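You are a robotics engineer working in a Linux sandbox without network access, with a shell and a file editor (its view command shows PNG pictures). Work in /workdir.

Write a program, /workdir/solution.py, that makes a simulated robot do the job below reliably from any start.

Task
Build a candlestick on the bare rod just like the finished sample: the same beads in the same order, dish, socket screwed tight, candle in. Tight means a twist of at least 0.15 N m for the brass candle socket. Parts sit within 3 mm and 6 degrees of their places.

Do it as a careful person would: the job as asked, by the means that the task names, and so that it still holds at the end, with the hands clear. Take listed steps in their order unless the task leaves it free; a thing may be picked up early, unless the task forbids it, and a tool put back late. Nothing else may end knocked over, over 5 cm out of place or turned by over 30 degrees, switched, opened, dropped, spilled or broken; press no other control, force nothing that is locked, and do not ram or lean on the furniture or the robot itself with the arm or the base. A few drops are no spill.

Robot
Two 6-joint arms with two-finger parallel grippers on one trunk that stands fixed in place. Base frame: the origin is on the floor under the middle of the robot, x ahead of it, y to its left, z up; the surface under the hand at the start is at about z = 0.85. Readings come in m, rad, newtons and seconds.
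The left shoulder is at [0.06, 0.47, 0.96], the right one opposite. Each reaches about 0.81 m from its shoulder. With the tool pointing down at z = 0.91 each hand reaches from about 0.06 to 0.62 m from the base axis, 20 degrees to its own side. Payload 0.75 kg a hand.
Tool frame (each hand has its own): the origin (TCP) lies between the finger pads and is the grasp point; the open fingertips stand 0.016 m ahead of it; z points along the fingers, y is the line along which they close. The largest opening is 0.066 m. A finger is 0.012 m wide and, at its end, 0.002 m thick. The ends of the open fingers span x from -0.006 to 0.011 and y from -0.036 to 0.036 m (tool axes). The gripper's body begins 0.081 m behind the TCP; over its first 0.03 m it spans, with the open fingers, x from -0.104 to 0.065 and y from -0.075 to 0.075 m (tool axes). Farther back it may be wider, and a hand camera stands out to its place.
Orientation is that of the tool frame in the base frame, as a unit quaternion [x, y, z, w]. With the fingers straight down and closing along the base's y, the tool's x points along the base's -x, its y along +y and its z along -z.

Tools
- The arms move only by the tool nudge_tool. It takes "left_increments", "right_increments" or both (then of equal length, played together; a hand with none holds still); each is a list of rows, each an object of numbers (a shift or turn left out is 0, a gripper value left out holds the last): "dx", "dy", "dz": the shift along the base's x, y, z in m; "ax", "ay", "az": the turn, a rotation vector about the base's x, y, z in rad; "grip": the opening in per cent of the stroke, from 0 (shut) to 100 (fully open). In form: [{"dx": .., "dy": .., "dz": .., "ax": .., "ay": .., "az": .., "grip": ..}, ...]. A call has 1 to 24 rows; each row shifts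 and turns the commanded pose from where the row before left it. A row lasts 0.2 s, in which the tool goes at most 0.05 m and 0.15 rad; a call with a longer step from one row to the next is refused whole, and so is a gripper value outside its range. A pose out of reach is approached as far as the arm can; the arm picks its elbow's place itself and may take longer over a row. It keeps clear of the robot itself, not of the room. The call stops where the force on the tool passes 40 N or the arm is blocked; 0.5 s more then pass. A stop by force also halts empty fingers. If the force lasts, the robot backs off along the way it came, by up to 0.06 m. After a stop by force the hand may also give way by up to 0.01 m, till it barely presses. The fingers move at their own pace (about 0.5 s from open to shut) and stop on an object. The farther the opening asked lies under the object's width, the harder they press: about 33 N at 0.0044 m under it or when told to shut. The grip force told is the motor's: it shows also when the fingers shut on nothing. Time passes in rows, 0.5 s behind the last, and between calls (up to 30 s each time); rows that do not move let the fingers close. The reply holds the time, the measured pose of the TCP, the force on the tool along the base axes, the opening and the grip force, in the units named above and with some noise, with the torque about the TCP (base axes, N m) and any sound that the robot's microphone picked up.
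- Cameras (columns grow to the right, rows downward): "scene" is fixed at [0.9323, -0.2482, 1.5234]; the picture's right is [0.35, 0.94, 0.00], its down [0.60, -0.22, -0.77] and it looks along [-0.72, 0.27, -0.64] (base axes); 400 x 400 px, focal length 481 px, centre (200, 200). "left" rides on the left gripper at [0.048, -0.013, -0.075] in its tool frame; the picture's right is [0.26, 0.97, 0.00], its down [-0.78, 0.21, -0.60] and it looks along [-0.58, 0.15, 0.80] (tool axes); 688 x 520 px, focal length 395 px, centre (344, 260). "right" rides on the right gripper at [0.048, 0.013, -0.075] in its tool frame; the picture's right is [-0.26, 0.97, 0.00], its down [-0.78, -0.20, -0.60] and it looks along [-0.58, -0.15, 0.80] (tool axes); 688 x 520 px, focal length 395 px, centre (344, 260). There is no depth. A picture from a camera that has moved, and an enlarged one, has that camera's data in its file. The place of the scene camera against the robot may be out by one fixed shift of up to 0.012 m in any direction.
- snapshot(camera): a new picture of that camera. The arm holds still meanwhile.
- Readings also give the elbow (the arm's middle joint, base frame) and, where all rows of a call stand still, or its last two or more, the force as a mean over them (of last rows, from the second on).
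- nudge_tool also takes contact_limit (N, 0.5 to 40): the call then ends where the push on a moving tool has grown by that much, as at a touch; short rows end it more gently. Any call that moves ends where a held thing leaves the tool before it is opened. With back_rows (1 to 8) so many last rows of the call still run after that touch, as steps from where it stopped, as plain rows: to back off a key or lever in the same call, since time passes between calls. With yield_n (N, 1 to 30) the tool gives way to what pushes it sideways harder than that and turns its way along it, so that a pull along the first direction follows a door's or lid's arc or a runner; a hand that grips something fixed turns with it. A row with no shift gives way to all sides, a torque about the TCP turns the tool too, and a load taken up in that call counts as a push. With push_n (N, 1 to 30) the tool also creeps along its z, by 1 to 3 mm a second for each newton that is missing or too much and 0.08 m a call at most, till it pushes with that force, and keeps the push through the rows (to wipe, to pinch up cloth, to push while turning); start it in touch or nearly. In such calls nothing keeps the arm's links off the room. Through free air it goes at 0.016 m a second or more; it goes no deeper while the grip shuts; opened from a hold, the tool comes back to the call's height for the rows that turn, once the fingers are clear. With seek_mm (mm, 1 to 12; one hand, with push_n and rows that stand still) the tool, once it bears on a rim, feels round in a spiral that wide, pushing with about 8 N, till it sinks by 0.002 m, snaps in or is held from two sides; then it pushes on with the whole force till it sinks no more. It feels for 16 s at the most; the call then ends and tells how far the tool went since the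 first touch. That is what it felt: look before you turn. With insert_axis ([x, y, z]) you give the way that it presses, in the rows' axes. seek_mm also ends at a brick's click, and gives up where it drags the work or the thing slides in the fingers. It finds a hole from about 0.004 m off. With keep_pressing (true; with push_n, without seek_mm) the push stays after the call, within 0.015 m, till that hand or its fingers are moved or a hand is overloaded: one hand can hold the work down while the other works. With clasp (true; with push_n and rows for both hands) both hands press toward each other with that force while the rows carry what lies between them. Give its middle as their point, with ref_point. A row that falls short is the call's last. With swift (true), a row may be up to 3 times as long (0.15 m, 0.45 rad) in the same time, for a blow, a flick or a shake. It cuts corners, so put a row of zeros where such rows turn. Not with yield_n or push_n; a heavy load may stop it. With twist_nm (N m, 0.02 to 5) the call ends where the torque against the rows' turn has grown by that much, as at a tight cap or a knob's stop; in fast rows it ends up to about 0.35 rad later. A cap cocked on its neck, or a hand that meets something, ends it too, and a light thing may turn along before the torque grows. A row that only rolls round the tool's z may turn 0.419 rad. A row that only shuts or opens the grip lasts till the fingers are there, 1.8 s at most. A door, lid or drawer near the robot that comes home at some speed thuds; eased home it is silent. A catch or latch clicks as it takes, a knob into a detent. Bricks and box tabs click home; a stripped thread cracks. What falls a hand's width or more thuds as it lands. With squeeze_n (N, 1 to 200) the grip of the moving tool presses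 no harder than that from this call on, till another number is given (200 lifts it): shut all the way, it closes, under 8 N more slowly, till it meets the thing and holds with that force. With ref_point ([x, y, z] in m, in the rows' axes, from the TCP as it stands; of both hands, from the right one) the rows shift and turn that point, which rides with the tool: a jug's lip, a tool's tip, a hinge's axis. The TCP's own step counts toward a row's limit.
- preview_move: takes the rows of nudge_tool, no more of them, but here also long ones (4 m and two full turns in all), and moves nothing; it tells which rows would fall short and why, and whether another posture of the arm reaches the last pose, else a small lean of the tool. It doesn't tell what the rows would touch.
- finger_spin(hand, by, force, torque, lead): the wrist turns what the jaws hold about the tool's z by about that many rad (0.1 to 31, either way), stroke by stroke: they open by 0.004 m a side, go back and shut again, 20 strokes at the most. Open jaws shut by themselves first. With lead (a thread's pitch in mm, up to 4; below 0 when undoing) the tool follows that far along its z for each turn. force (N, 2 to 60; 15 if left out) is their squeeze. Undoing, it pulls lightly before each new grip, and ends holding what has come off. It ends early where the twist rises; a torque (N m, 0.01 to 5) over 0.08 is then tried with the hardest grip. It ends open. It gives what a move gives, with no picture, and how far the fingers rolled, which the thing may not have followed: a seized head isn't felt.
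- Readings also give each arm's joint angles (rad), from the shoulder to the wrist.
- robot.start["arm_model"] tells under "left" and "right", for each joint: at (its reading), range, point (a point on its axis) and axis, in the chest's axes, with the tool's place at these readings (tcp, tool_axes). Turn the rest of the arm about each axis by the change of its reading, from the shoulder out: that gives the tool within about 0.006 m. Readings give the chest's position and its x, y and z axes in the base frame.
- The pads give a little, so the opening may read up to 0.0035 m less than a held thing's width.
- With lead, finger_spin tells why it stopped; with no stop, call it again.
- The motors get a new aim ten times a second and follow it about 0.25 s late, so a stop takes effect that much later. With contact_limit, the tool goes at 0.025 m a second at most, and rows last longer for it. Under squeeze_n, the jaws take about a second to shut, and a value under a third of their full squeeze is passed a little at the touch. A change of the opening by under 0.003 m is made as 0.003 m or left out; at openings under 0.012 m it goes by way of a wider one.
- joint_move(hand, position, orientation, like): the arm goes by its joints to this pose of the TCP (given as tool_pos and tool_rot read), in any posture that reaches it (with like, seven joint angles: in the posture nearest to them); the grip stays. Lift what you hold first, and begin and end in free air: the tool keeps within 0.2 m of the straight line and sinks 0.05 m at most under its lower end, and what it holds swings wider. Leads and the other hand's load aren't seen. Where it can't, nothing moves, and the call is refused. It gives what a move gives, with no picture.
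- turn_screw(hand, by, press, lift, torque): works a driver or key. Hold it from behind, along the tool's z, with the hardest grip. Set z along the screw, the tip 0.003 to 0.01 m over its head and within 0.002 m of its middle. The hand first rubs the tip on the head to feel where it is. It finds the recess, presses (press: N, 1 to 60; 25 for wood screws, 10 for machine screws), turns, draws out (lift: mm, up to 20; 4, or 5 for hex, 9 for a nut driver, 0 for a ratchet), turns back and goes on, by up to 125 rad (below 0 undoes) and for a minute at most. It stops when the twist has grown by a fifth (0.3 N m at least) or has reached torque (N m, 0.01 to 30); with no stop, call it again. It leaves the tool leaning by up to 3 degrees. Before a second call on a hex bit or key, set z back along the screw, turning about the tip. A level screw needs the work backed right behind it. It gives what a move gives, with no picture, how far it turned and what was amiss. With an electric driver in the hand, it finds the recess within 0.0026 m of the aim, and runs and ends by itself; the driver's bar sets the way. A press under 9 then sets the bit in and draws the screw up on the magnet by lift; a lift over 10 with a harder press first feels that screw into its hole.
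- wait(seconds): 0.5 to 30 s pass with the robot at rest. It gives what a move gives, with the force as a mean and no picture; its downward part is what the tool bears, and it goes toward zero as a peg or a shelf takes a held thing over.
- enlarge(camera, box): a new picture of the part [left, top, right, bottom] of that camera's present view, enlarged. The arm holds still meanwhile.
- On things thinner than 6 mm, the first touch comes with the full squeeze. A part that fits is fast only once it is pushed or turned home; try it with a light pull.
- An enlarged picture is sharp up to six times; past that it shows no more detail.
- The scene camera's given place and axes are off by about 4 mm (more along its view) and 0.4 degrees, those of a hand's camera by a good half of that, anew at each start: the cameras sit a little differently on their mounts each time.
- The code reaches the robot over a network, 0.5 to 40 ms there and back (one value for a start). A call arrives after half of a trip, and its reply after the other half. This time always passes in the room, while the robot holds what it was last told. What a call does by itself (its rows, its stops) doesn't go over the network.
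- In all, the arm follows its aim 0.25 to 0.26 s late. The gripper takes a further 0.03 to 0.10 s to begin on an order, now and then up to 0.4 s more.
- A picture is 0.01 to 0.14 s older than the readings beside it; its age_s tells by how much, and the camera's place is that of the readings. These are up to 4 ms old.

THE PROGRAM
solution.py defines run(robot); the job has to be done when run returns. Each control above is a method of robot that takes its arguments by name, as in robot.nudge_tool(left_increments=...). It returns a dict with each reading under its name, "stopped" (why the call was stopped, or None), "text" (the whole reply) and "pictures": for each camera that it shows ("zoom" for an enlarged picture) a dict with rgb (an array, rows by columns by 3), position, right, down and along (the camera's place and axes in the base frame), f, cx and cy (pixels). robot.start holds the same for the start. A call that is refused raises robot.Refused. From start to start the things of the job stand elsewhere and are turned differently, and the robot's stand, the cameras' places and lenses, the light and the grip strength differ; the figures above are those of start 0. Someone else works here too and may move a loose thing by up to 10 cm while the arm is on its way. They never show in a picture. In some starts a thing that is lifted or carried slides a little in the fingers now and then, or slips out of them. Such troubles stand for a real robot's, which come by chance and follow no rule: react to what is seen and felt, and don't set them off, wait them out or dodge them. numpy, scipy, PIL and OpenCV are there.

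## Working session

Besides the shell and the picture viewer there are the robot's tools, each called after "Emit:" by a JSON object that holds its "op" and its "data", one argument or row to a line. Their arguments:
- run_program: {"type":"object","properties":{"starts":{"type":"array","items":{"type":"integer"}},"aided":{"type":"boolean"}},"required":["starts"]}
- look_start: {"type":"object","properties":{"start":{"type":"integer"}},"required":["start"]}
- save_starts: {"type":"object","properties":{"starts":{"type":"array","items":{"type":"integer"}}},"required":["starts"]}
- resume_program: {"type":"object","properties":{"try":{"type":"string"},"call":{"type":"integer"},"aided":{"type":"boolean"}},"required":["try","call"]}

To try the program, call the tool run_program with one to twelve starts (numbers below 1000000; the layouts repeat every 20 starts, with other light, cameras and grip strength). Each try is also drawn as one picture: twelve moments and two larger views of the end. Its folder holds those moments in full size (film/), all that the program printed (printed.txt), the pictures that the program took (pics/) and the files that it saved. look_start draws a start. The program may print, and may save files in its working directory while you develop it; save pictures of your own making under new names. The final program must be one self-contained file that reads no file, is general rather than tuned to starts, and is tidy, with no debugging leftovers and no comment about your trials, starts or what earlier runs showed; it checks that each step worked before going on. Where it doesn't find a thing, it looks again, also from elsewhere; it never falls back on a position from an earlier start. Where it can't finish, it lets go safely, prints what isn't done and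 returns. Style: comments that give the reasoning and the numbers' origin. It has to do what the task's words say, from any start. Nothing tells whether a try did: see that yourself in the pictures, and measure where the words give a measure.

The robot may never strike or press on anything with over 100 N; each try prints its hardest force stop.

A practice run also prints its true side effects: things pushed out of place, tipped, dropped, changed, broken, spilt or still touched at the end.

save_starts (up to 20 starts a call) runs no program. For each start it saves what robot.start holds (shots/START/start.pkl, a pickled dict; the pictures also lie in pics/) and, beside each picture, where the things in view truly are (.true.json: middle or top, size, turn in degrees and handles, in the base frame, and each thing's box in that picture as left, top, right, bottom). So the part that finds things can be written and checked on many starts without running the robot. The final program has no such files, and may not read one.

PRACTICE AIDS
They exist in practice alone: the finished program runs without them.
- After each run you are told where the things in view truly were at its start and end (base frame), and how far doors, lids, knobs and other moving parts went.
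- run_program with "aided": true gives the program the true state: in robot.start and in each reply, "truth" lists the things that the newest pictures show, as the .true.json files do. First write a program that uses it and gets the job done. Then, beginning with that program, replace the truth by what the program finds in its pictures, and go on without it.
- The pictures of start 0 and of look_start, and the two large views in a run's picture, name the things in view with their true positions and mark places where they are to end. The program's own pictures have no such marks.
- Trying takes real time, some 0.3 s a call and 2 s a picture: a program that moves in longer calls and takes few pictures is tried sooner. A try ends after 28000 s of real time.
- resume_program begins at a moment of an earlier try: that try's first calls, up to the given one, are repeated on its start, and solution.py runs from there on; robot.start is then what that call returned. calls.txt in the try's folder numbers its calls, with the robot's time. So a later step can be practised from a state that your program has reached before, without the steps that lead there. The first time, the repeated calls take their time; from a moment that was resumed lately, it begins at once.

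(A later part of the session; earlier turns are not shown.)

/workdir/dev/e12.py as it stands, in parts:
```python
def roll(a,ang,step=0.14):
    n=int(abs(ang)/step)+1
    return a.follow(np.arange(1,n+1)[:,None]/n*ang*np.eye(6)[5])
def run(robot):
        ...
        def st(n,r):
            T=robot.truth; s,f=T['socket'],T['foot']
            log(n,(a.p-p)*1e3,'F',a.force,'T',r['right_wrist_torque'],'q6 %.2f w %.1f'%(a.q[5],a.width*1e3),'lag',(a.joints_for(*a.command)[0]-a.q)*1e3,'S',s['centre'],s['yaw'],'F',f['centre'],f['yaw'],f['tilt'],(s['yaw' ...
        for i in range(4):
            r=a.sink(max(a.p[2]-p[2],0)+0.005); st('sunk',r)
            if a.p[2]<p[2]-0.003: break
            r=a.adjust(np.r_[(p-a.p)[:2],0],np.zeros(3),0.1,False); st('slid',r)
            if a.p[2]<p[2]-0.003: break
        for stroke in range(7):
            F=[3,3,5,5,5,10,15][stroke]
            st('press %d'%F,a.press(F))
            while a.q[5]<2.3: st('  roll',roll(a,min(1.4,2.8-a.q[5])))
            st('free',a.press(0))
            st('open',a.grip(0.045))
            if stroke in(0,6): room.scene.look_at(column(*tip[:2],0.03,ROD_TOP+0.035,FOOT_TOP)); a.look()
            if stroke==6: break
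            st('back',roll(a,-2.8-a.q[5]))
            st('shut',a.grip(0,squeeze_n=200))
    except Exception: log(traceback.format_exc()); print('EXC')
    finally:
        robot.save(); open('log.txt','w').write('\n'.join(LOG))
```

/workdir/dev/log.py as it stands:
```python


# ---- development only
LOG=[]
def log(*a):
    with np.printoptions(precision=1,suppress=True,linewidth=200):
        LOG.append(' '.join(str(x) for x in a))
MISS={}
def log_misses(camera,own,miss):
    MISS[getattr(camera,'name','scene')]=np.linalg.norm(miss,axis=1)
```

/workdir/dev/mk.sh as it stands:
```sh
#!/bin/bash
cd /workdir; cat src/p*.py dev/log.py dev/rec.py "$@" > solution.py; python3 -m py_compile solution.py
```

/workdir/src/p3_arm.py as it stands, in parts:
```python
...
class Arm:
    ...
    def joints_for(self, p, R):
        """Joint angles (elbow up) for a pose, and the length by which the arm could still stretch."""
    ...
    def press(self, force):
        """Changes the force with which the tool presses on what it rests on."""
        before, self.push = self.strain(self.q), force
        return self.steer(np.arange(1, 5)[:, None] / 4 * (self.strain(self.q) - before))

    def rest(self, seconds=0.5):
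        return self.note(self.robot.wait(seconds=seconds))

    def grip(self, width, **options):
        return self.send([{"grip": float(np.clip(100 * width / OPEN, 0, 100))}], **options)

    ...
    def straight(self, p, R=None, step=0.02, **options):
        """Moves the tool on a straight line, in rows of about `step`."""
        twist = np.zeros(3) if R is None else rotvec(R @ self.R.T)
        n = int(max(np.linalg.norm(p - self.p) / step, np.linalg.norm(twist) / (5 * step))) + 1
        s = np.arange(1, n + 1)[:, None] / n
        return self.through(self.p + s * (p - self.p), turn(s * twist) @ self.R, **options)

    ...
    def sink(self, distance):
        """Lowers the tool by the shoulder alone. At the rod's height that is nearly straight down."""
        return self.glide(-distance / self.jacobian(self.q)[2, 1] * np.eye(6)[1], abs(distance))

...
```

```bash
cd /workdir && sed -n '/^pick/,$p' runs/018_start13/log.txt | tr -s ' ' | cut -c1-250
```

```text
pick socket right yaw 0.49 tilt 0.00 [ 383.3 -295.6 865.4] [ 0. -0. -0.] 2 miss 0.57
 at [-0.1 2.5 3.2] [-0.6 -1.7 0.9] -> 1 [ 0.7 -0.5 0.1] [0.6 7.2 2. ]
 at [-0.1 -0.6 0.3] [-3.6 2.5 -0.5] -> 0 [-0.1 -0.6 0.3] [-3.6 2.5 -0.5]
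 at [-0.4 0.5 -0.5] [ 2. 1. -3.3] -> 0 [-0.4 0.5 -0.5] [ 2. 1. -3.3]
 width 26.9 of 26.8 [1.7 0.9 8.3]
 depth -39 [ 0.7 1. -2.8] [-9.5 -1.5 2.5] -> 0 [ 0.7 1. -2.8] [7.2 9.2 4.3]
 part sup 0.96 seen 1.00 hole 0.00 [-10. -4.] [ 0.4 0.4 0.7 24. 29.5 106. ] rod sup 1.00 seen 0.82 [ 0.5 -1.1 -0.3] [0.7 0.6 1.7] d [ 0.1 1.2 52.1]
 part sup 0.97 seen 0.34 hole 0.00 [-8.1 0. ] [ 4.7 2.5 2.8 29.4 30.1 30.4] rod sup 0.99 seen 1.00 [ 0.4 -0.4 0.6] [4.6 2.3 3.1] d [ 1.1 1.3 50.3]
 offset [ 0.6 1.6 50.4] load [-0.3 -0.4 6.6] [ 20.7 0.5 -999.8]
 depth -16 [-0.1 0. 0.1] [ 3. -3.7 1.3] -> 0 [-0.1 0. 0.1] [6.2 9.4 4.3]
 depth -7 [ 0.3 -0.1 -0.4] [ 2. 4.1 -1.8] -> 0 [ 0.3 -0.1 -0.4] [5.8 8.8 3.4]
 lined up 1 0.55 [-0.9 -1.7 6.8]
sunk [-1.7 -2.5 0.6] F [-4.1 -5.2 2. ] T [0.13, -0.07, -0.02] q6 0.03 w 26.9 lag [-2.7 5.6 -7.2 2.2 1. -4.3] S [0.316, -0.07, 1.043] 167.0 F [0.318, -0.067, 0.939] -21.0 0 188.0 
slid [ 0. 0.6 -3.9] F [-5.3 -8.2 -1.9] T [-0.09, 0.03, 0.02] q6 0.03 w 26.9 lag [ -2.6 -4.4 -5.2 -0.8 -10.4 -2.8] S [0.318, -0.067, 1.039] 167.0 F [0.318, -0.067, 0.939] -21.0 0 188.0 
press 3 [ 0.7 1.2 -4.1] F [-5.6 -9.2 5.4] T [0.01, -0.01, -0.04] q6 0.03 w 26.9 lag [-2.5 9.1 2.7 -1.9 -8.7 -2.7] S [0.318, -0.066, 1.039] 167.0 F [0.318, -0.066, 0.939] -21.0 0 188.0 
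 roll [ 0.8 2.1 -4.9] F [-1.6 -0.5 10. ] T [-0.02, 0.0, 0.05] q6 1.42 w 27.0 lag [-4.5 7.4 2.9 -0.9 -4.2 8.6] S [0.318, -0.066, 1.039] 88.0 F [0.318, -0.066, 0.939] -21.0 0 109.0 
 roll [ 0.9 2.3 -5.9] F [-3.3 -5.1 4.2] T [0.1, -0.01, 0.04] q6 2.80 w 26.9 lag [-4.4 2.8 6.1 -0.2 -7.5 5.1] S [0.318, -0.067, 1.038] 9.0 F [0.318, -0.067, 0.939] -21.0 0 30.0 
free [ 1. 2.3 -5.9] F [-2.5 -3. 1.9] T [0.04, 0.14, 0.06] q6 2.81 w 26.9 lag [ -4.3 -10.7 0.2 0.7 -6.2 -0.8] S [0.318, -0.067, 1.038] 9.0 F [0.318, -0.067, 0.939] -21.0 0 30.0 
open [ 1.6 2.2 -6.9] F [3.6 4.7 3.9] T [-0.02, 0.06, -0.01] q6 2.81 w 44.9 lag [ -2.2 -10.8 -2.7 3.6 -0.3 -0.8] S [0.318, -0.067, 1.038] 9.0 F [0.318, -0.067, 0.939] -21.0 0 30.0 
back [ 2.3 2.3 -7.4] F [ 0.1 -0.3 0.3] T [-0.13, 0.02, -0.01] q6 -2.80 w 44.9 lag [ -1.1 -14.8 2.4 1.2 -4.6 -10.1] S [0.318, -0.067, 1.038] 9.0 F [0.318, -0.067, 0.939] -21.0 0 30.0 
shut [ 2.2 2.5 -7.4] F [-0.7 -0.4 0.8] T [-0.08, -0.08, -0.01] q6 -2.80 w 26.7 lag [ -1. -14.8 2.4 -0.8 -4.6 -7.1] S [0.318, -0.067, 1.038] 9.0 F [0.318, -0.067, 0.939] -21.0 0 30.0 
press 3 [ 2.2 2.6 -7.5] F [ 0.9 1.7 10.4] T [-0.09, 0.08, 0.02] q6 -2.80 w 26.7 lag [-1. -1.3 8.3 -1.9 -6.1 -7.1] S [0.318, -0.067, 1.038] 9.0 F [0.318, -0.067, 0.939] -21.0 0 30.0 
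 roll [ 2.7 1.5 -7.8] F [-1.3 -3.5 10. ] T [0.09, 0.02, 0.03] q6 -1.41 w 26.3 lag [-0.9 -3.7 10.1 1.8 -9.8 5.9] S [0.318, -0.065, 1.038] -71.0 F [0.318, -0.066, 0.939] -21.0 0 310.0 
 roll [ 1. 2.9 -8.3] F [ 1.5 3.4 12.5] T [0.01, 0.13, 0.04] q6 -0.00 w 25.7 lag [-3.8 -2.1 3.9 -2.3 -5.4 3. ] S [0.319, -0.063, 1.039] -151.0 F [0.318, -0.064, 0.94] -23.0 1 232.0 
 roll [ 0.6 3.6 -9.4] F [-3.3 -1. 2.1] T [0.34, -0.08, 0.01] q6 1.40 w 25.9 lag [-5.7 -1.7 1. -1.4 -1.8 0.1] S [0.319, -0.065, 1.038] 129.0 F [0.319, -0.066, 0.939] -21.0 0 150.0 
 roll [ 1.9 3. -10.2] F [-1.1 -2.8 1.1] T [0.07, 0.13, 0.02] q6 2.80 w 25.9 lag [-3.7 -8.2 8.2 0.3 -8.1 2.1] S [0.318, -0.067, 1.037] 49.0 F [0.319, -0.067, 0.939] -22.0 0 71.0 
free [ 2.4 2.5 -10.2] F [ 1.3 -0.2 1.3] T [-0.06, 0.24, 0.03] q6 2.81 w 25.7 lag [ -1.6 -21.9 4.6 1.2 -9.8 -6.8] S [0.319, -0.067, 1.037] 48.0 F [0.319, -0.067, 0.939] -22.0 0 70.0 
open [ 2.1 2.7 -10.1] F [-1.4 -1.6 -1.1] T [0.01, -0.02, -0.04] q6 2.81 w 44.9 lag [ -1.5 -21.9 4.6 -1.8 -9.9 -6.8] S [0.319, -0.067, 1.037] 48.0 F [0.319, -0.067, 0.939] -22.0 0 70.0 
back [ 2.4 2.1 -7.7] F [-4.6 -6.8 -3.3] T [0.14, -0.04, 0.01] q6 -2.80 w 44.9 lag [ -0.4 -22.1 12.8 -1.1 -17.1 -10.8] S [0.319, -0.067, 1.037] 48.0 F [0.319, -0.067, 0.939] -22.0 0 70.0 
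shut [ 3. 2.3 -7.6] F [-2.3 -3.9 -0.1] T [0.18, -0.12, 0.01] q6 -2.81 w 26.5 lag [ 1.7 -22. 12.8 -3.2 -15.1 -7.7] S [0.319, -0.067, 1.038] 48.0 F [0.319, -0.067, 0.939] -22.0 0 70.0 
press 5 [ 3.3 2.1 -7.8] F [ 1.7 1.4 13.2] T [0.07, 0.14, 0.02] q6 -2.81 w 26.7 lag [ 3.7 0.6 22.6 -5.2 -17.5 -3.7] S [0.319, -0.067, 1.037] 48.0 F [0.319, -0.067, 0.939] -22.0 0 70.0 
 roll [ 3.5 1.1 -8.5] F [ 1. 0.7 16.8] T [0.0, 0.05, 0.05] q6 -1.41 w 26.5 lag [ 3.7 9. 5.6 -2.5 -6.4 2.4] S [0.319, -0.066, 1.037] -32.0 F [0.319, -0.067, 0.939] -22.0 0 350.0 
 roll [ 2.1 1.7 -9.6] F [-0.5 0. 9.7] T [0.01, 0.1, 0.04] q6 -0.01 w 25.9 lag [-0.2 10.6 -1.5 -0.5 -0.1 0.5] S [0.32, -0.065, 1.037] -112.0 F [0.319, -0.066, 0.939] -23.0 1 271.0 
 roll [ 1.2 2.2 -10.8] F [-4.1 -5.8 5.6] T [0.32, -0.15, 0.02] q6 1.40 w 25.9 lag [-5.2 9. -1.4 4.4 -1.5 -2.5] S [0.319, -0.066, 1.037] 168.0 F [0.319, -0.067, 0.939] -22.0 0 190.0 
 roll [ 2.5 2.5 -11.5] F [-4.2 -5.5 4.4] T [0.13, 0.02, 0.05] q6 2.79 w 25.9 lag [ -1.2 -2.6 14.8 -0.9 -12.8 1.6] S [0.319, -0.067, 1.037] 87.0 F [0.319, -0.067, 0.939] -22.0 0 109.0 
free [ 2.6 2.6 -11.5] F [-2.4 -1.7 0.4] T [-0.01, 0.02, 0.03] q6 2.80 w 25.7 lag [ -1.1 -31.3 13.2 0.7 -17.3 -5.4] S [0.319, -0.067, 1.037] 87.0 F [0.319, -0.067, 0.939] -22.0 0 109.0 
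open [ 3.3 2.2 -11.4] F [-2.8 -3.4 -2.8] T [0.12, -0.06, -0.01] q6 2.80 w 44.9 lag [ -1.1 -31.3 13.2 4.6 -17.4 -5.3] S [0.319, -0.067, 1.037] 87.0 F [0.319, -0.067, 0.939] -22.0 0 109.0 
back [ 2.8 2.5 -11.5] F [-3.2 -5. -2.7] T [0.05, -0.11, 0.02] q6 -2.80 w 44.9 lag [ 2. -29.2 12.2 -1.7 -14.4 -12.9] S [0.319, -0.067, 1.037] 87.0 F [0.319, -0.067, 0.939] -22.0 0 109.0 
shut [ 2.4 2.4 -11.4] F [-3.3 -5. -1.8] T [0.09, -0.11, -0.05] q6 -2.80 w 26.0 lag [ 2. -29.2 12.2 -5.7 -15.4 -7.9] S [0.319, -0.066, 1.037] 87.0 F [0.319, -0.066, 0.939] -22.0 0 109.0 
press 5 [ 3.3 2.5 -11.7] F [ 4.8 6.4 16.7] T [-0.14, 0.15, 0.0] q6 -2.80 w 26.0 lag [ 2. -2.5 14.8 -5.8 -10.1 -7.8] S [0.32, -0.066, 1.036] 87.0 F [0.32, -0.066, 0.939] -22.0 0 109.0 
 roll [ 3.7 2.3 -11.9] F [ 2.6 2.5 15.4] T [0.03, 0.07, 0.05] q6 -1.40 w 26.0 lag [ 4. -1.9 10.6 -3.1 -6.9 -0.7] S [0.32, -0.065, 1.036] 5.0 F [0.32, -0.066, 0.939] -22.0 0 27.0 
 roll [ 2.4 2. -12.8] F [-0.7 -2.5 9.3] T [0.14, 0.22, 0.05] q6 -0.01 w 25.7 lag [ 0. 6.8 -6.6 -2.2 2.6 1.3] S [0.32, -0.065, 1.036] -75.0 F [0.32, -0.066, 0.939] -22.0 0 307.0 
 roll [ 2.1 2.5 -13.9] F [-1. -2.3 5.5] T [0.03, 0.07, 0.03] q6 1.40 w 25.9 lag [-2.9 0.1 1.6 3.8 -3.9 -5.7] S [0.32, -0.066, 1.036] -156.0 F [0.32, -0.066, 0.939] -22.0 0 226.0 
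 roll [ 3.1 2.7 -14.5] F [-0.4 -0.2 3. ] T [0.06, 0.23, -0.02] q6 2.79 w 25.7 lag [ 0.1 -9.4 15.8 -1.6 -13.1 1. ] S [0.32, -0.066, 1.036] 124.0 F [0.32, -0.066, 0.939] -23.0 0 147.0 
free [ 3.6 2.1 -14.5] F [1.2 0.9 1.3] T [-0.12, 0.18, 0.02] q6 2.80 w 25.7 lag [ 0.1 -32.1 6.2 1.9 -12.5 -3.9] S [0.32, -0.067, 1.036] 124.0 F [0.32, -0.067, 0.939] -23.0 0 147.0 
open [ 3.8 2.4 -14.4] F [1.4 1.9 1. ] T [-0.05, 0.07, 0.03] q6 2.80 w 44.9 lag [ 0.2 -32.2 6.2 1.9 -10.6 -3.9] S [0.32, -0.068, 1.036] 124.0 F [0.32, -0.068, 0.939] -23.0 0 147.0 
back [ 2.9 3. -13.2] F [-1.3 -2. -1.5] T [-0.01, 0.04, 0.01] q6 -2.79 w 44.9 lag [ 0.3 -29.1 6.1 -0.5 -10.5 -16.1] S [0.32, -0.068, 1.036] 124.0 F [0.32, -0.068, 0.939] -23.0 0 147.0 
shut [ 3.8 2.9 -13.3] F [1.1 1. 0.5] T [-0.17, 0.06, 0.01] q6 -2.80 w 26.0 lag [ 2.3 -29.1 6.2 -2.5 -8.6 -12. ] S [0.32, -0.066, 1.036] 123.0 F [0.32, -0.067, 0.939] -23.0 1 146.0 
press 5 [ 4.2 2.7 -13.5] F [-0.2 -2.1 8.7] T [0.26, 0.07, -0.01] q6 -2.80 w 26.0 lag [ 4.3 -6.5 16. -2.3 -10.2 -9. ] S [0.32, -0.066, 1.036] 124.0 F [0.32, -0.067, 0.939] -23.0 0 147.0 
 roll [ 4.7 1.4 -14. ] F [ 0.7 1.2 11.5] T [0.09, 0.06, 0.02] q6 -1.40 w 26.0 lag [ 4.3 -5. 8.9 -0.6 -7. -1. ] S [0.321, -0.066, 1.036] 43.0 F [0.321, -0.067, 0.939] -23.0 1 66.0 
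 roll [ 3.8 1.2 -15.1] F [ 4.2 3. 15. ] T [-0.03, 0.22, 0.03] q6 -0.00 w 26.0 lag [ 2.4 -0.4 -3.2 2.3 -0.7 -1.1] S [0.321, -0.066, 1.035] -38.0 F [0.321, -0.067, 0.939] -22.0 0 344.0 
 roll [ 2.5 2.2 -15.5] F [-5.5 -7.5 0.4] T [0.39, -0.13, 0.07] q6 1.40 w 25.9 lag [-0.6 -0. -3.1 3.3 -0.1 -4.1] S [0.321, -0.066, 1.035] -119.0 F [0.321, -0.067, 0.939] -23.0 0 264.0 
 roll [ 3.1 2. -16.5] F [-3.1 -6.7 0.3] T [0.13, 0.16, 0.05] q6 2.80 w 25.7 lag [ 0.3 -9.5 9.1 -2.1 -11.4 -4.2] S [0.32, -0.067, 1.035] 160.0 F [0.32, -0.067, 0.939] -23.0 0 183.0 
free [ 3.4 2.3 -13.5] F [-5.2 -7. -3.4] T [0.13, -0.04, 0.01] q6 2.81 w 25.7 lag [ 0.4 -38.2 19.5 1.5 -24.6 -9.2] S [0.32, -0.067, 1.038] 160.0 F [0.321, -0.067, 0.942] -23.0 0 183.0 
open [ 3.5 2.3 -15.1] F [-0.6 -0.8 -1.4] T [-0.1, 0.08, 0.01] q6 2.81 w 44.9 lag [ 0.4 -38.3 13.6 1.5 -19.7 -9.2] S [0.321, -0.066, 1.035] 160.0 F [0.321, -0.066, 0.939] -23.0 0 183.0 
back [ 3.4 2.3 -15.7] F [-2.2 -3.8 -4.2] T [0.04, -0.08, -0.01] q6 -2.80 w 44.9 lag [ 2.5 -32.3 3.7 -0.9 -8.8 -16.3] S [0.321, -0.066, 1.035] 160.0 F [0.321, -0.066, 0.939] -23.0 0 183.0 
shut [ 3.4 2.5 -14.6] F [-1.4 -2.2 -1.1] T [0.0, 0.07, 0.04] q6 -2.80 w 26.0 lag [ 2.5 -32.3 6.6 0. -12.8 -12.2] S [0.32, -0.066, 1.035] 160.0 F [0.321, -0.066, 0.939] -23.0 0 183.0 
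press 10 [ 3.9 2.2 -14.9] F [ 0.5 -2.2 16.2] T [0.07, -0.17, 0.04] q6 -2.80 w 26.0 lag [ 2.5 13.1 24.8 -4.1 -16.2 -11.2] S [0.321, -0.066, 1.035] 160.0 F [0.321, -0.066, 0.939] -23.0 0 183.0 
 roll [ 4. 1.8 -15.9] F [ 1.3 2. 20.5] T [-0.01, -0.01, 0.02] q6 -1.41 w 26.0 lag [ 4.5 20.7 6.6 -5.4 -0.9 0.8] S [0.321, -0.066, 1.034] 79.0 F [0.321, -0.066, 0.939] -23.0 0 102.0 
 roll [ 3.8 2. -17.2] F [-1.6 -3.6 14.6] T [0.14, 0.09, 0.04] q6 -0.01 w 25.9 lag [ 2.6 19.3 6.5 -1.5 -1.5 0.9] S [0.321, -0.066, 1.034] -1.0 F [0.321, -0.066, 0.939] -24.0 0 23.0 
 roll [ 3.8 1.6 -21. ] F [-3.2 -7. 8.1] T [0.29, -0.13, 0.03] q6 1.39 w 24.1 lag [-0.4 12.7 6.6 8.5 -4.9 -2.1] S [0.321, -0.066, 1.034] -83.0 F [0.321, -0.066, 0.939] -24.0 0 301.0 
 roll [ 3.5 1.6 -22. ] F [-5. -7.2 8.4] T [0.25, -0.11, 0.09] q6 2.79 w 23.7 lag [ 0.5 7.2 10.7 0.2 -11.1 -0.1] S [0.321, -0.066, 1.034] -165.0 F [0.321, -0.066, 0.939] -24.0 0 219.0 
free [ 3.1 2. -21.9] F [1.3 0.8 0.4] T [-0.07, 0.03, 0.01] q6 2.80 w 23.7 lag [ 0.6 -43.3 -1.2 2.5 -12.1 -9.1] S [0.32, -0.066, 1.034] -166.0 F [0.32, -0.066, 0.939] -24.0 0 218.0 
open [ 3.1 2.1 -21.5] F [ 0.5 0.3 -2.6] T [-0.08, 0.03, 0.02] q6 2.80 w 44.7 lag [ 0.6 -41.3 -1.2 2.5 -12.1 -9.1] S [0.32, -0.066, 1.034] -166.0 F [0.32, -0.066, 0.939] -24.0 0 218.0 
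back [ 3. 2.2 -16.1] F [-1.1 -2.2 -2.7] T [-0.01, 0.03, -0.01] q6 -2.80 w 44.7 lag [ 2.6 -34.4 5.9 -1.8 -12.1 -14.1] S [0.32, -0.066, 1.034] -166.0 F [0.32, -0.066, 0.939] -24.0 0 218.0 
shut [ 2.6 2.4 -15.7] F [-3. -4.7 -2.1] T [0.08, -0.09, 0.02] q6 -2.81 w 26.0 lag [ 2.6 -34.4 6.8 -3.8 -14.1 -7.1] S [0.32, -0.066, 1.034] -166.0 F [0.32, -0.065, 0.939] -23.0 0 217.0 
press 15 [ 2.9 2.6 -16.6] F [ 2. 5.3 29.4] T [-0.06, 0.04, -0.02] q6 -2.81 w 26.3 lag [ 0.5 36.7 27.6 -6.3 -13.6 -7.1] S [0.32, -0.065, 1.034] -166.0 F [0.32, -0.065, 0.939] -23.0 0 217.0 
 roll [ 3.1 2.2 -27.9] F [-0.3 -0.2 20. ] T [0.12, -0.1, 0.02] q6 -1.41 w 22.7 lag [ 2.6 22.2 9.3 -8.6 -7.4 2.9] S [0.32, -0.065, 1.034] 113.0 F [0.32, -0.065, 0.939] -24.0 0 137.0 
 roll [ 2.6 2. -30.8] F [-5.3 -7. 11.1] T [0.12, -0.1, 0.05] q6 -0.01 w 21.7 lag [-0.4 20.9 4.2 -2.7 -3.8 0.9] S [0.32, -0.065, 1.033] 33.0 F [0.32, -0.065, 0.939] -24.0 0 57.0 
 roll [ 3.1 1.8 -33.4] F [-2.9 -2.4 12.6] T [0.13, 0.0, 0.04] q6 1.39 w 21.3 lag [-2.4 14.2 4.3 5.3 -5.3 0. ] S [0.32, -0.065, 1.033] -47.0 F [0.32, -0.065, 0.939] -24.0 0 337.0 
 roll [ 2.6 1.5 -35.4] F [-0.6 -1.3 11.7] T [0.04, 0.0, 0.01] q6 2.79 w 21.1 lag [ -0.4 3.7 14.5 -1.1 -20.6 -2. ] S [0.32, -0.065, 1.033] -128.0 F [0.32, -0.065, 0.939] -24.0 0 256.0 
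free [ 3.4 1.7 -33.4] F [ 0.7 1.8 -0.6] T [-0.07, 0.08, 0.03] q6 2.80 w 20.9 lag [ -0.4 -62.2 -7.3 1.9 -8.2 -5. ] S [0.321, -0.065, 1.035] -128.0 F [0.322, -0.064, 0.941] -24.0 0 256.0 
open [ 3.1 2.2 -25.7] F [ 0.3 0.1 -4.4] T [0.13, -0.12, 0.0] q6 2.80 w 44.9 lag [ -0.4 -53.3 2.8 1.9 -13.3 -5. ] S [0.322, -0.064, 1.033] -128.0 F [0.322, -0.064, 0.939] -24.0 0 256.0 
```

```bash
cd /workdir && python3 - <<'EOF'
s=open('dev/e12.py').read()
a=s.index("        for stroke in range(7):"); b=s.index("    except Exception")
s=s[:a]+'''        def regrip(q6):
            a.press(0); a.grip(0.045); roll(a,q6-a.q[5])
            z=robot.truth['socket']['centre'][2]-1.039+p[2]-0.004
            if abs(z-a.p[2])>0.002: a.straight(np.r_[a.p[:2],z+0.004],step=0.004)
            a.sink(max(a.p[2]-z,0.001))
            r=a.grip(0,squeeze_n=200); st('shut %.1f'%r['right_grasp_force'],r)
        y0=robot.truth['foot']['yaw']; done=False
        for stroke in range(10):
            a.press(2)
            while a.q[5]<2.3 and not done:
                r=roll(a,min(0.7 if stroke>5 else 2.8,2.8-a.q[5]))
                if stroke>5: st('  roll',r)
                done=abs(robot.truth['foot']['yaw']-y0)>8; y0=robot.truth['foot']['yaw']
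            if done: break
            regrip(-2.8)
        for F in (0,3,6,10,15):
            regrip(-0.5)
            st('press %d'%F,a.press(F))
            for i in range(4):
                st('  roll',roll(a,0.12,0.03)); 
            r=a.rest(1); st('  rest',r)
        a.press(0); a.grip(0.045)
'''+s[b:]
s=s.replace("r.get('sound') or ''","r['text'].split('chest axes')[1].split('\\n',1)[1:]")
s=s.replace("log(n,(a.p-p)*1e3,'F',a.force,'T',r['right_wrist_torque'],","log(n,(a.p-p)*1e3,'Fz %.1f'%a.force[2],'T',r['right_wrist_torque'][2],").replace("(a.joints_for(*a.command)[0]-a.q)*1e3","((a.joints_for(*a.command)[0]-a.q)*1e3)[[1,5]]")
open('dev/e13.py','w').write(s)
EOF
dev/mk.sh dev/e13.py
```

```text
(no output)
```

Emit:
{"op": "run_program", "data": {
  "starts": [13],
  "aided": true
}}

```text
start 13: the program ran to its end; ended at 317 s after 190 calls; force stops 0; side effects: none; picture: runs/019_start13/film.png
truly, at the start (base frame, m): candlestick foot middle [0.318, -0.067, 0.939], turned -21.0 degrees; teal cone bead middle [0.291, -0.279, 0.86], turned -17.0 degrees; yellow ball bead middle [0.304, 0.15, 0.863], turned 85.0 degrees; purple ring bead middle [0.444, -0.139, 0.857], turned -80.0 degrees; pink drum bead middle [0.282, 0.061, 0.861], turned 72.0 degrees; black disc bead middle [0.269, -0.18, 0.856], turned -85.0 degrees; orange spindle bead middle [0.352, 0.042, 0.86], turned -88.0 degrees; green ball bead middle [0.414, -0.363, 0.863], turned 61.0 degrees; grey drip dish middle [0.444, 0.014, 0.855], turned -88.0 degrees; cream candle middle [0.256, -0.374, 0.89], turned -108.0 degrees; brass candle socket middle [0.378, -0.297, 0.865], turned 139.0 degrees; blue ball bead middle [0.356, -0.18, 0.863], turned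 -90.0 degrees; finished sample candlestick middle [0.416, 0.147, 0.98], turned -79.0 degrees; candle block middle [0.438, -0.27, 0.862], turned -90.0 degrees; red ring bead middle [0.452, -0.07, 0.857], turned -90.0 degrees; clean paper cup middle [0.55, -0.1, 0.892], turned -80.0 degrees
truly, at the end (base frame, m): candlestick foot middle [0.32, -0.069, 0.939], turned -30.0 degrees; teal cone bead middle [0.291, -0.279, 0.86], turned -17.0 degrees; yellow ball bead middle [0.304, 0.15, 0.863], turned 85.0 degrees; purple ring bead middle [0.444, -0.139, 0.857], turned -80.0 degrees; pink drum bead middle [0.282, 0.061, 0.861], turned 72.0 degrees; black disc bead middle [0.269, -0.18, 0.856], turned -85.0 degrees; orange spindle bead middle [0.352, 0.042, 0.86], turned -88.0 degrees; green ball bead middle [0.414, -0.363, 0.863], turned 61.0 degrees; grey drip dish middle [0.444, 0.014, 0.855], turned -88.0 degrees; cream candle middle [0.256, -0.374, 0.89], turned -108.0 degrees; brass candle socket middle [0.32, -0.069, 1.033], turned 159.0 degrees; blue ball bead middle [0.356, -0.18, 0.863], turned -90.0 degrees; red ring bead middle [0.452, -0.07, 0.857], turned -90.0 degrees; finished sample candlestick middle [0.416, 0.147, 0.98], turned -79.0 degrees; clean paper cup middle [0.54, -0.005, 0.892], turned -125.0 degrees; clean paper cup middle [0.55, -0.1, 0.892], turned -80.0 degrees
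truly, parts that move: scale tare button slides from 0 (shut) to 2 (open) mm: -0 at the start, -0 to -0 on the way, -0 at the end
```

```bash
cd /workdir && sed -n '/lined/,$p' runs/019_start13/log.txt | tr -s ' ' | cut -c1-250
```

```text
 lined up 2 0.20 [-0.9 -1.7 8.6]
sunk [ 1. 1.4 -3.5] Fz 1.3 T -0.01 q6 0.03 w 27.0 lag [-4.7 3.1] S [0.318, -0.066, 1.039] 168.0 F [0.318, -0.067, 0.939] -21.0 0 189.0 []
shut 33.6 [ 1.8 2.7 -2. ] Fz 0.7 T -0.02 q6 -2.80 w 26.7 lag [-6.4 -4.8] S [0.317, -0.067, 1.038] 11.0 F [0.318, -0.067, 0.939] -21.0 0 32.0 []
shut 33.0 [ 2.2 4. -6.8] Fz 0.5 T -0.02 q6 -2.80 w 26.7 lag [-21.8 -4.4] S [0.317, -0.066, 1.038] 48.0 F [0.318, -0.067, 0.94] -20.0 1 68.0 []
shut 33.0 [ 2.9 3.3 -1.9] Fz 6.7 T 0.02 q6 -2.81 w 26.7 lag [-7.9 0.3] S [0.318, -0.066, 1.037] 87.0 F [0.319, -0.067, 0.939] -20.0 0 107.0 []
shut 32.6 [ 3.2 4.7 -7.8] Fz -0.0 T -0.03 q6 -2.80 w 26.7 lag [-21.1 -3.4] S [0.318, -0.065, 1.036] 123.0 F [0.319, -0.066, 0.939] -20.0 0 143.0 []
shut 32.6 [ 3.8 5. -3.8] Fz 0.0 T -0.02 q6 -2.80 w 26.8 lag [-12.1 -4.1] S [0.32, -0.064, 1.035] 161.0 F [0.32, -0.065, 0.94] -19.0 1 180.0 []
shut 33.0 [ 5.5 6.8 -10.1] Fz 2.0 T 0.05 q6 -2.81 w 26.0 lag [-31.4 1.1] S [0.319, -0.065, 1.034] -164.0 F [0.319, -0.065, 0.939] -20.0 1 216.0 []
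 roll [ 7.5 5.7 -10.3] Fz 13.7 T 0.03 q6 -2.11 w 25.7 lag [-20.5 8.1] S [0.319, -0.062, 1.035] 158.0 F [0.319, -0.064, 0.94] -20.0 1 178.0 []
 roll [ 7.5 5.3 -9.6] Fz 14.2 T 0.04 q6 -1.41 w 25.7 lag [-6.7 12.1] S [0.32, -0.059, 1.035] 118.0 F [0.319, -0.062, 0.941] -21.0 2 139.0 []
 roll [ 5.6 5.1 -9.4] Fz 13.9 T 0.06 q6 -0.71 w 25.5 lag [2.9 8.1] S [0.322, -0.056, 1.036] 77.0 F [0.32, -0.061, 0.942] -21.0 3 98.0 []
 roll [ 3.1 7. -9.5] Fz 11.3 T 0.0 q6 -0.01 w 25.4 lag [2.8 8.1] S [0.324, -0.055, 1.036] 36.0 F [0.322, -0.061, 0.942] -19.0 4 55.0 []
 roll [ 2.6 7. -10.5] Fz -0.1 T 0.03 q6 0.69 w 25.2 lag [1.9 7.1] S [0.327, -0.058, 1.035] -4.0 F [0.326, -0.063, 0.941] -13.0 3 9.0 []
 roll [ 2.8 8.4 -12.4] Fz 0.0 T 0.03 q6 1.39 w 25.1 lag [-10.9 14.2] S [0.327, -0.062, 1.035] -45.0 F [0.327, -0.064, 0.94] -12.0 2 327.0 []
 roll [ 3.3 8.3 -14.1] Fz 0.1 T 0.0 q6 2.09 w 25.1 lag [-18.5 9.2] S [0.324, -0.066, 1.034] -87.0 F [0.324, -0.067, 0.939] -16.0 1 289.0 []
 roll [ 3.7 6.7 -14.9] Fz -0.6 T -0.01 q6 2.80 w 24.4 lag [-27.3 4.2] S [0.32, -0.069, 1.033] -128.0 F [0.32, -0.069, 0.939] -26.0 0 258.0 []
shut 33.5 [ 4.5 7.8 -4.4] Fz -1.2 T -0.02 q6 -0.51 w 27.0 lag [-1.7 0.8] S [0.321, -0.069, 1.033] -124.0 F [0.32, -0.069, 0.939] -26.0 1 262.0 []
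press 0 [ 4.5 7.8 -4.4] Fz -0.1 T -0.06 q6 -0.51 w 27.0 lag [-1.6 0.8] S [0.321, -0.069, 1.033] -124.0 F [0.32, -0.069, 0.939] -26.0 1 262.0 []
 roll [ 3.9 8.2 -4.8] Fz -1.8 T 0.05 q6 -0.39 w 27.0 lag [-1.6 5.8] S [0.32, -0.068, 1.033] -131.0 F [0.32, -0.068, 0.939] -27.0 0 256.0 []
 roll [ 5.4 8.2 -5.2] Fz 5.9 T 0.02 q6 -0.26 w 26.8 lag [-1.5 2.8] S [0.32, -0.068, 1.033] -138.0 F [0.32, -0.068, 0.939] -27.0 0 249.0 []
 roll [ 6.1 7.7 -5.4] Fz 5.3 T 0.04 q6 -0.15 w 26.7 lag [-1.5 10.8] S [0.32, -0.068, 1.033] -145.0 F [0.32, -0.068, 0.939] -27.0 0 242.0 []
 roll [ 6.9 7.4 -5.6] Fz 12.8 T 0.04 q6 -0.03 w 26.7 lag [1.6 9.8] S [0.32, -0.068, 1.033] -151.0 F [0.32, -0.068, 0.939] -27.0 0 236.0 []
 rest [ 6.9 7.3 -5.6] Fz 13.1 T 0.02 q6 -0.03 w 26.7 lag [1.5 9.9] S [0.32, -0.068, 1.033] -151.0 F [0.32, -0.068, 0.939] -27.0 0 236.0 []
shut 33.1 [ 5.2 8.5 -11.5] Fz 0.4 T 0.01 q6 -0.50 w 26.7 lag [-8.2 -0.3] S [0.322, -0.069, 1.034] -152.0 F [0.321, -0.069, 0.94] -27.0 1 235.0 []
press 3 [ 4.4 8.8 -12. ] Fz 11.0 T -0.03 q6 -0.50 w 26.7 lag [ 6.5 -0.3] S [0.321, -0.068, 1.033] -152.0 F [0.32, -0.068, 0.939] -27.0 0 235.0 []
 roll [ 4.3 8.5 -12.5] Fz 11.5 T 0.02 q6 -0.37 w 26.7 lag [6.6 3.4] S [0.32, -0.068, 1.033] -159.0 F [0.32, -0.068, 0.939] -27.0 0 228.0 []
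 roll [ 5. 8.2 -12.8] Fz 5.2 T 0.09 q6 -0.26 w 26.7 lag [6.6 6.3] S [0.32, -0.069, 1.033] -165.0 F [0.32, -0.069, 0.939] -27.0 0 222.0 []
 roll [ 6.1 7.7 -13.2] Fz 9.4 T 0.08 q6 -0.14 w 26.7 lag [6.7 8.3] S [0.32, -0.069, 1.033] -171.0 F [0.32, -0.069, 0.939] -27.0 0 216.0 []
 roll [ 7. 7.7 -13.5] Fz 10.3 T 0.13 q6 -0.02 w 26.7 lag [ 6.7 11.3] S [0.32, -0.069, 1.033] -178.0 F [0.32, -0.069, 0.939] -27.0 0 209.0 []
 rest [ 7. 7.7 -13.5] Fz 9.8 T 0.11 q6 -0.02 w 26.7 lag [6.7 9.3] S [0.32, -0.069, 1.033] -178.0 F [0.32, -0.069, 0.939] -28.0 0 210.0 []
shut 33.1 [ 5.3 8.5 -10.1] Fz -1.0 T 0.03 q6 -0.50 w 26.7 lag [3.8 0.5] S [0.322, -0.069, 1.033] -178.0 F [0.321, -0.069, 0.94] -28.0 1 210.0 []
press 6 [ 4.3 9.3 -10.5] Fz 16.0 T -0.02 q6 -0.49 w 26.8 lag [31.4 -2.5] S [0.321, -0.068, 1.033] -178.0 F [0.32, -0.068, 0.939] -28.0 0 210.0 []
 roll [ 4.3 9.2 -11.2] Fz 14.2 T 0.15 q6 -0.38 w 26.7 lag [33.4 6.2] S [0.32, -0.068, 1.033] 176.0 F [0.32, -0.068, 0.939] -28.0 0 204.0 []
 roll [ 4.9 9.1 -11.6] Fz 12.9 T 0.23 q6 -0.27 w 26.7 lag [31.3 16.3] S [0.32, -0.068, 1.033] 170.0 F [0.32, -0.068, 0.939] -28.0 0 198.0 []
 roll [ 5.9 8.7 -11.8] Fz 13.4 T 0.26 q6 -0.15 w 26.7 lag [31.3 19.3] S [0.319, -0.068, 1.033] 165.0 F [0.32, -0.068, 0.939] -28.0 0 193.0 []
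 roll [ 7. 8.7 -12.2] Fz 15.6 T 0.3 q6 -0.04 w 26.7 lag [31.3 25.3] S [0.319, -0.068, 1.033] 160.0 F [0.319, -0.068, 0.939] -28.0 0 188.0 []
 rest [ 7. 8.7 -12.3] Fz 18.0 T 0.23 q6 -0.03 w 26.5 lag [31.2 20.3] S [0.319, -0.068, 1.033] 160.0 F [0.319, -0.068, 0.939] -28.0 0 188.0 []
shut 32.6 [ 5.1 9.6 -9.5] Fz 3.2 T -0.01 q6 -0.50 w 26.7 lag [ 8.3 -4.1] S [0.322, -0.068, 1.033] 160.0 F [0.32, -0.069, 0.94] -29.0 1 189.0 []
press 10 [ 2.9 10.6 -12.1] Fz 22.2 T -0.05 q6 -0.49 w 26.9 lag [54.3 -5.1] S [0.319, -0.068, 1.033] 160.0 F [0.319, -0.068, 0.939] -29.0 0 189.0 []
 roll [ 5.6 14.2 -34.4] Fz -1.7 T -0.02 q6 -0.38 w 0.0 lag [-1.5 0.3] S [0.32, -0.078, 1.035] 159.0 F [0.32, -0.073, 0.941] -30.0 3 189.0 stopped in row 5 (right hand): the held thing left the tool; the commanded pose is now the measured one ['stoppe
 roll [ 5.5 14.2 -34.7] Fz 2.3 T 0.02 q6 -0.26 w 0.0 lag [-1.5 5.4] S [0.318, -0.077, 1.035] 159.0 F [0.319, -0.073, 0.941] -30.0 3 189.0 []
 roll [ 5.2 13.5 -36.8] Fz -1.3 T 0.0 q6 -0.14 w 0.0 lag [-1.4 1.4] S [0.316, -0.077, 1.035] 158.0 F [0.318, -0.073, 0.941] -30.0 3 188.0 []
 roll [ 6.2 13.2 -35.2] Fz -2.4 T 0.02 q6 -0.02 w 0.0 lag [-1.3 7.4] S [0.315, -0.077, 1.035] 158.0 F [0.318, -0.073, 0.942] -30.0 3 188.0 []
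 rest [ 6.2 13.3 -35.1] Fz -2.5 T -0.01 q6 -0.02 w 0.0 lag [-1.4 6.3] S [0.315, -0.077, 1.035] 158.0 F [0.318, -0.073, 0.942] -30.0 3 188.0 []
shut 23.8 [ 4.5 14.7 -24.1] Fz -0.1 T 0.0 q6 -0.50 w 0.0 lag [44.2 -2.7] S [0.321, -0.078, 1.035] 158.0 F [0.321, -0.073, 0.941] -31.0 3 189.0 []
press 15 [ 6.5 18.8 -59.1] Fz 0.8 T 0.02 q6 -0.50 w 0.0 lag [50. -2.7] S [0.32, -0.074, 1.034] 158.0 F [0.32, -0.072, 0.94] -31.0 2 189.0 []
 roll [ 6.8 19.1 -60.3] Fz -2.4 T 0.01 q6 -0.38 w 0.0 lag [47.9 4.1] S [0.319, -0.073, 1.034] 158.0 F [0.32, -0.071, 0.94] -31.0 1 189.0 []
 roll [ 7.3 18.9 -66.3] Fz 3.4 T -0.01 q6 -0.26 w 0.0 lag [52. 2.1] S [0.32, -0.072, 1.033] 158.0 F [0.32, -0.071, 0.94] -31.0 1 189.0 []
 roll [ 7.6 18.5 -62.6] Fz -1.4 T 0.01 q6 -0.14 w 0.0 lag [49.9 5. ] S [0.318, -0.071, 1.034] 158.0 F [0.319, -0.07, 0.94] -31.0 1 189.0 []
 roll [ 8.1 18.1 -62.7] Fz 0.0 T 0.02 q6 -0.02 w 0.0 lag [47.9 8. ] S [0.316, -0.071, 1.034] 158.0 F [0.318, -0.07, 0.94] -31.0 1 189.0 []
 rest [ 8.2 18.1 -62.6] Fz -1.9 T 0.03 q6 -0.02 w 0.0 lag [47.9 6. ] S [0.316, -0.071, 1.034] 159.0 F [0.318, -0.07, 0.94] -30.0 1 189.0 []
```

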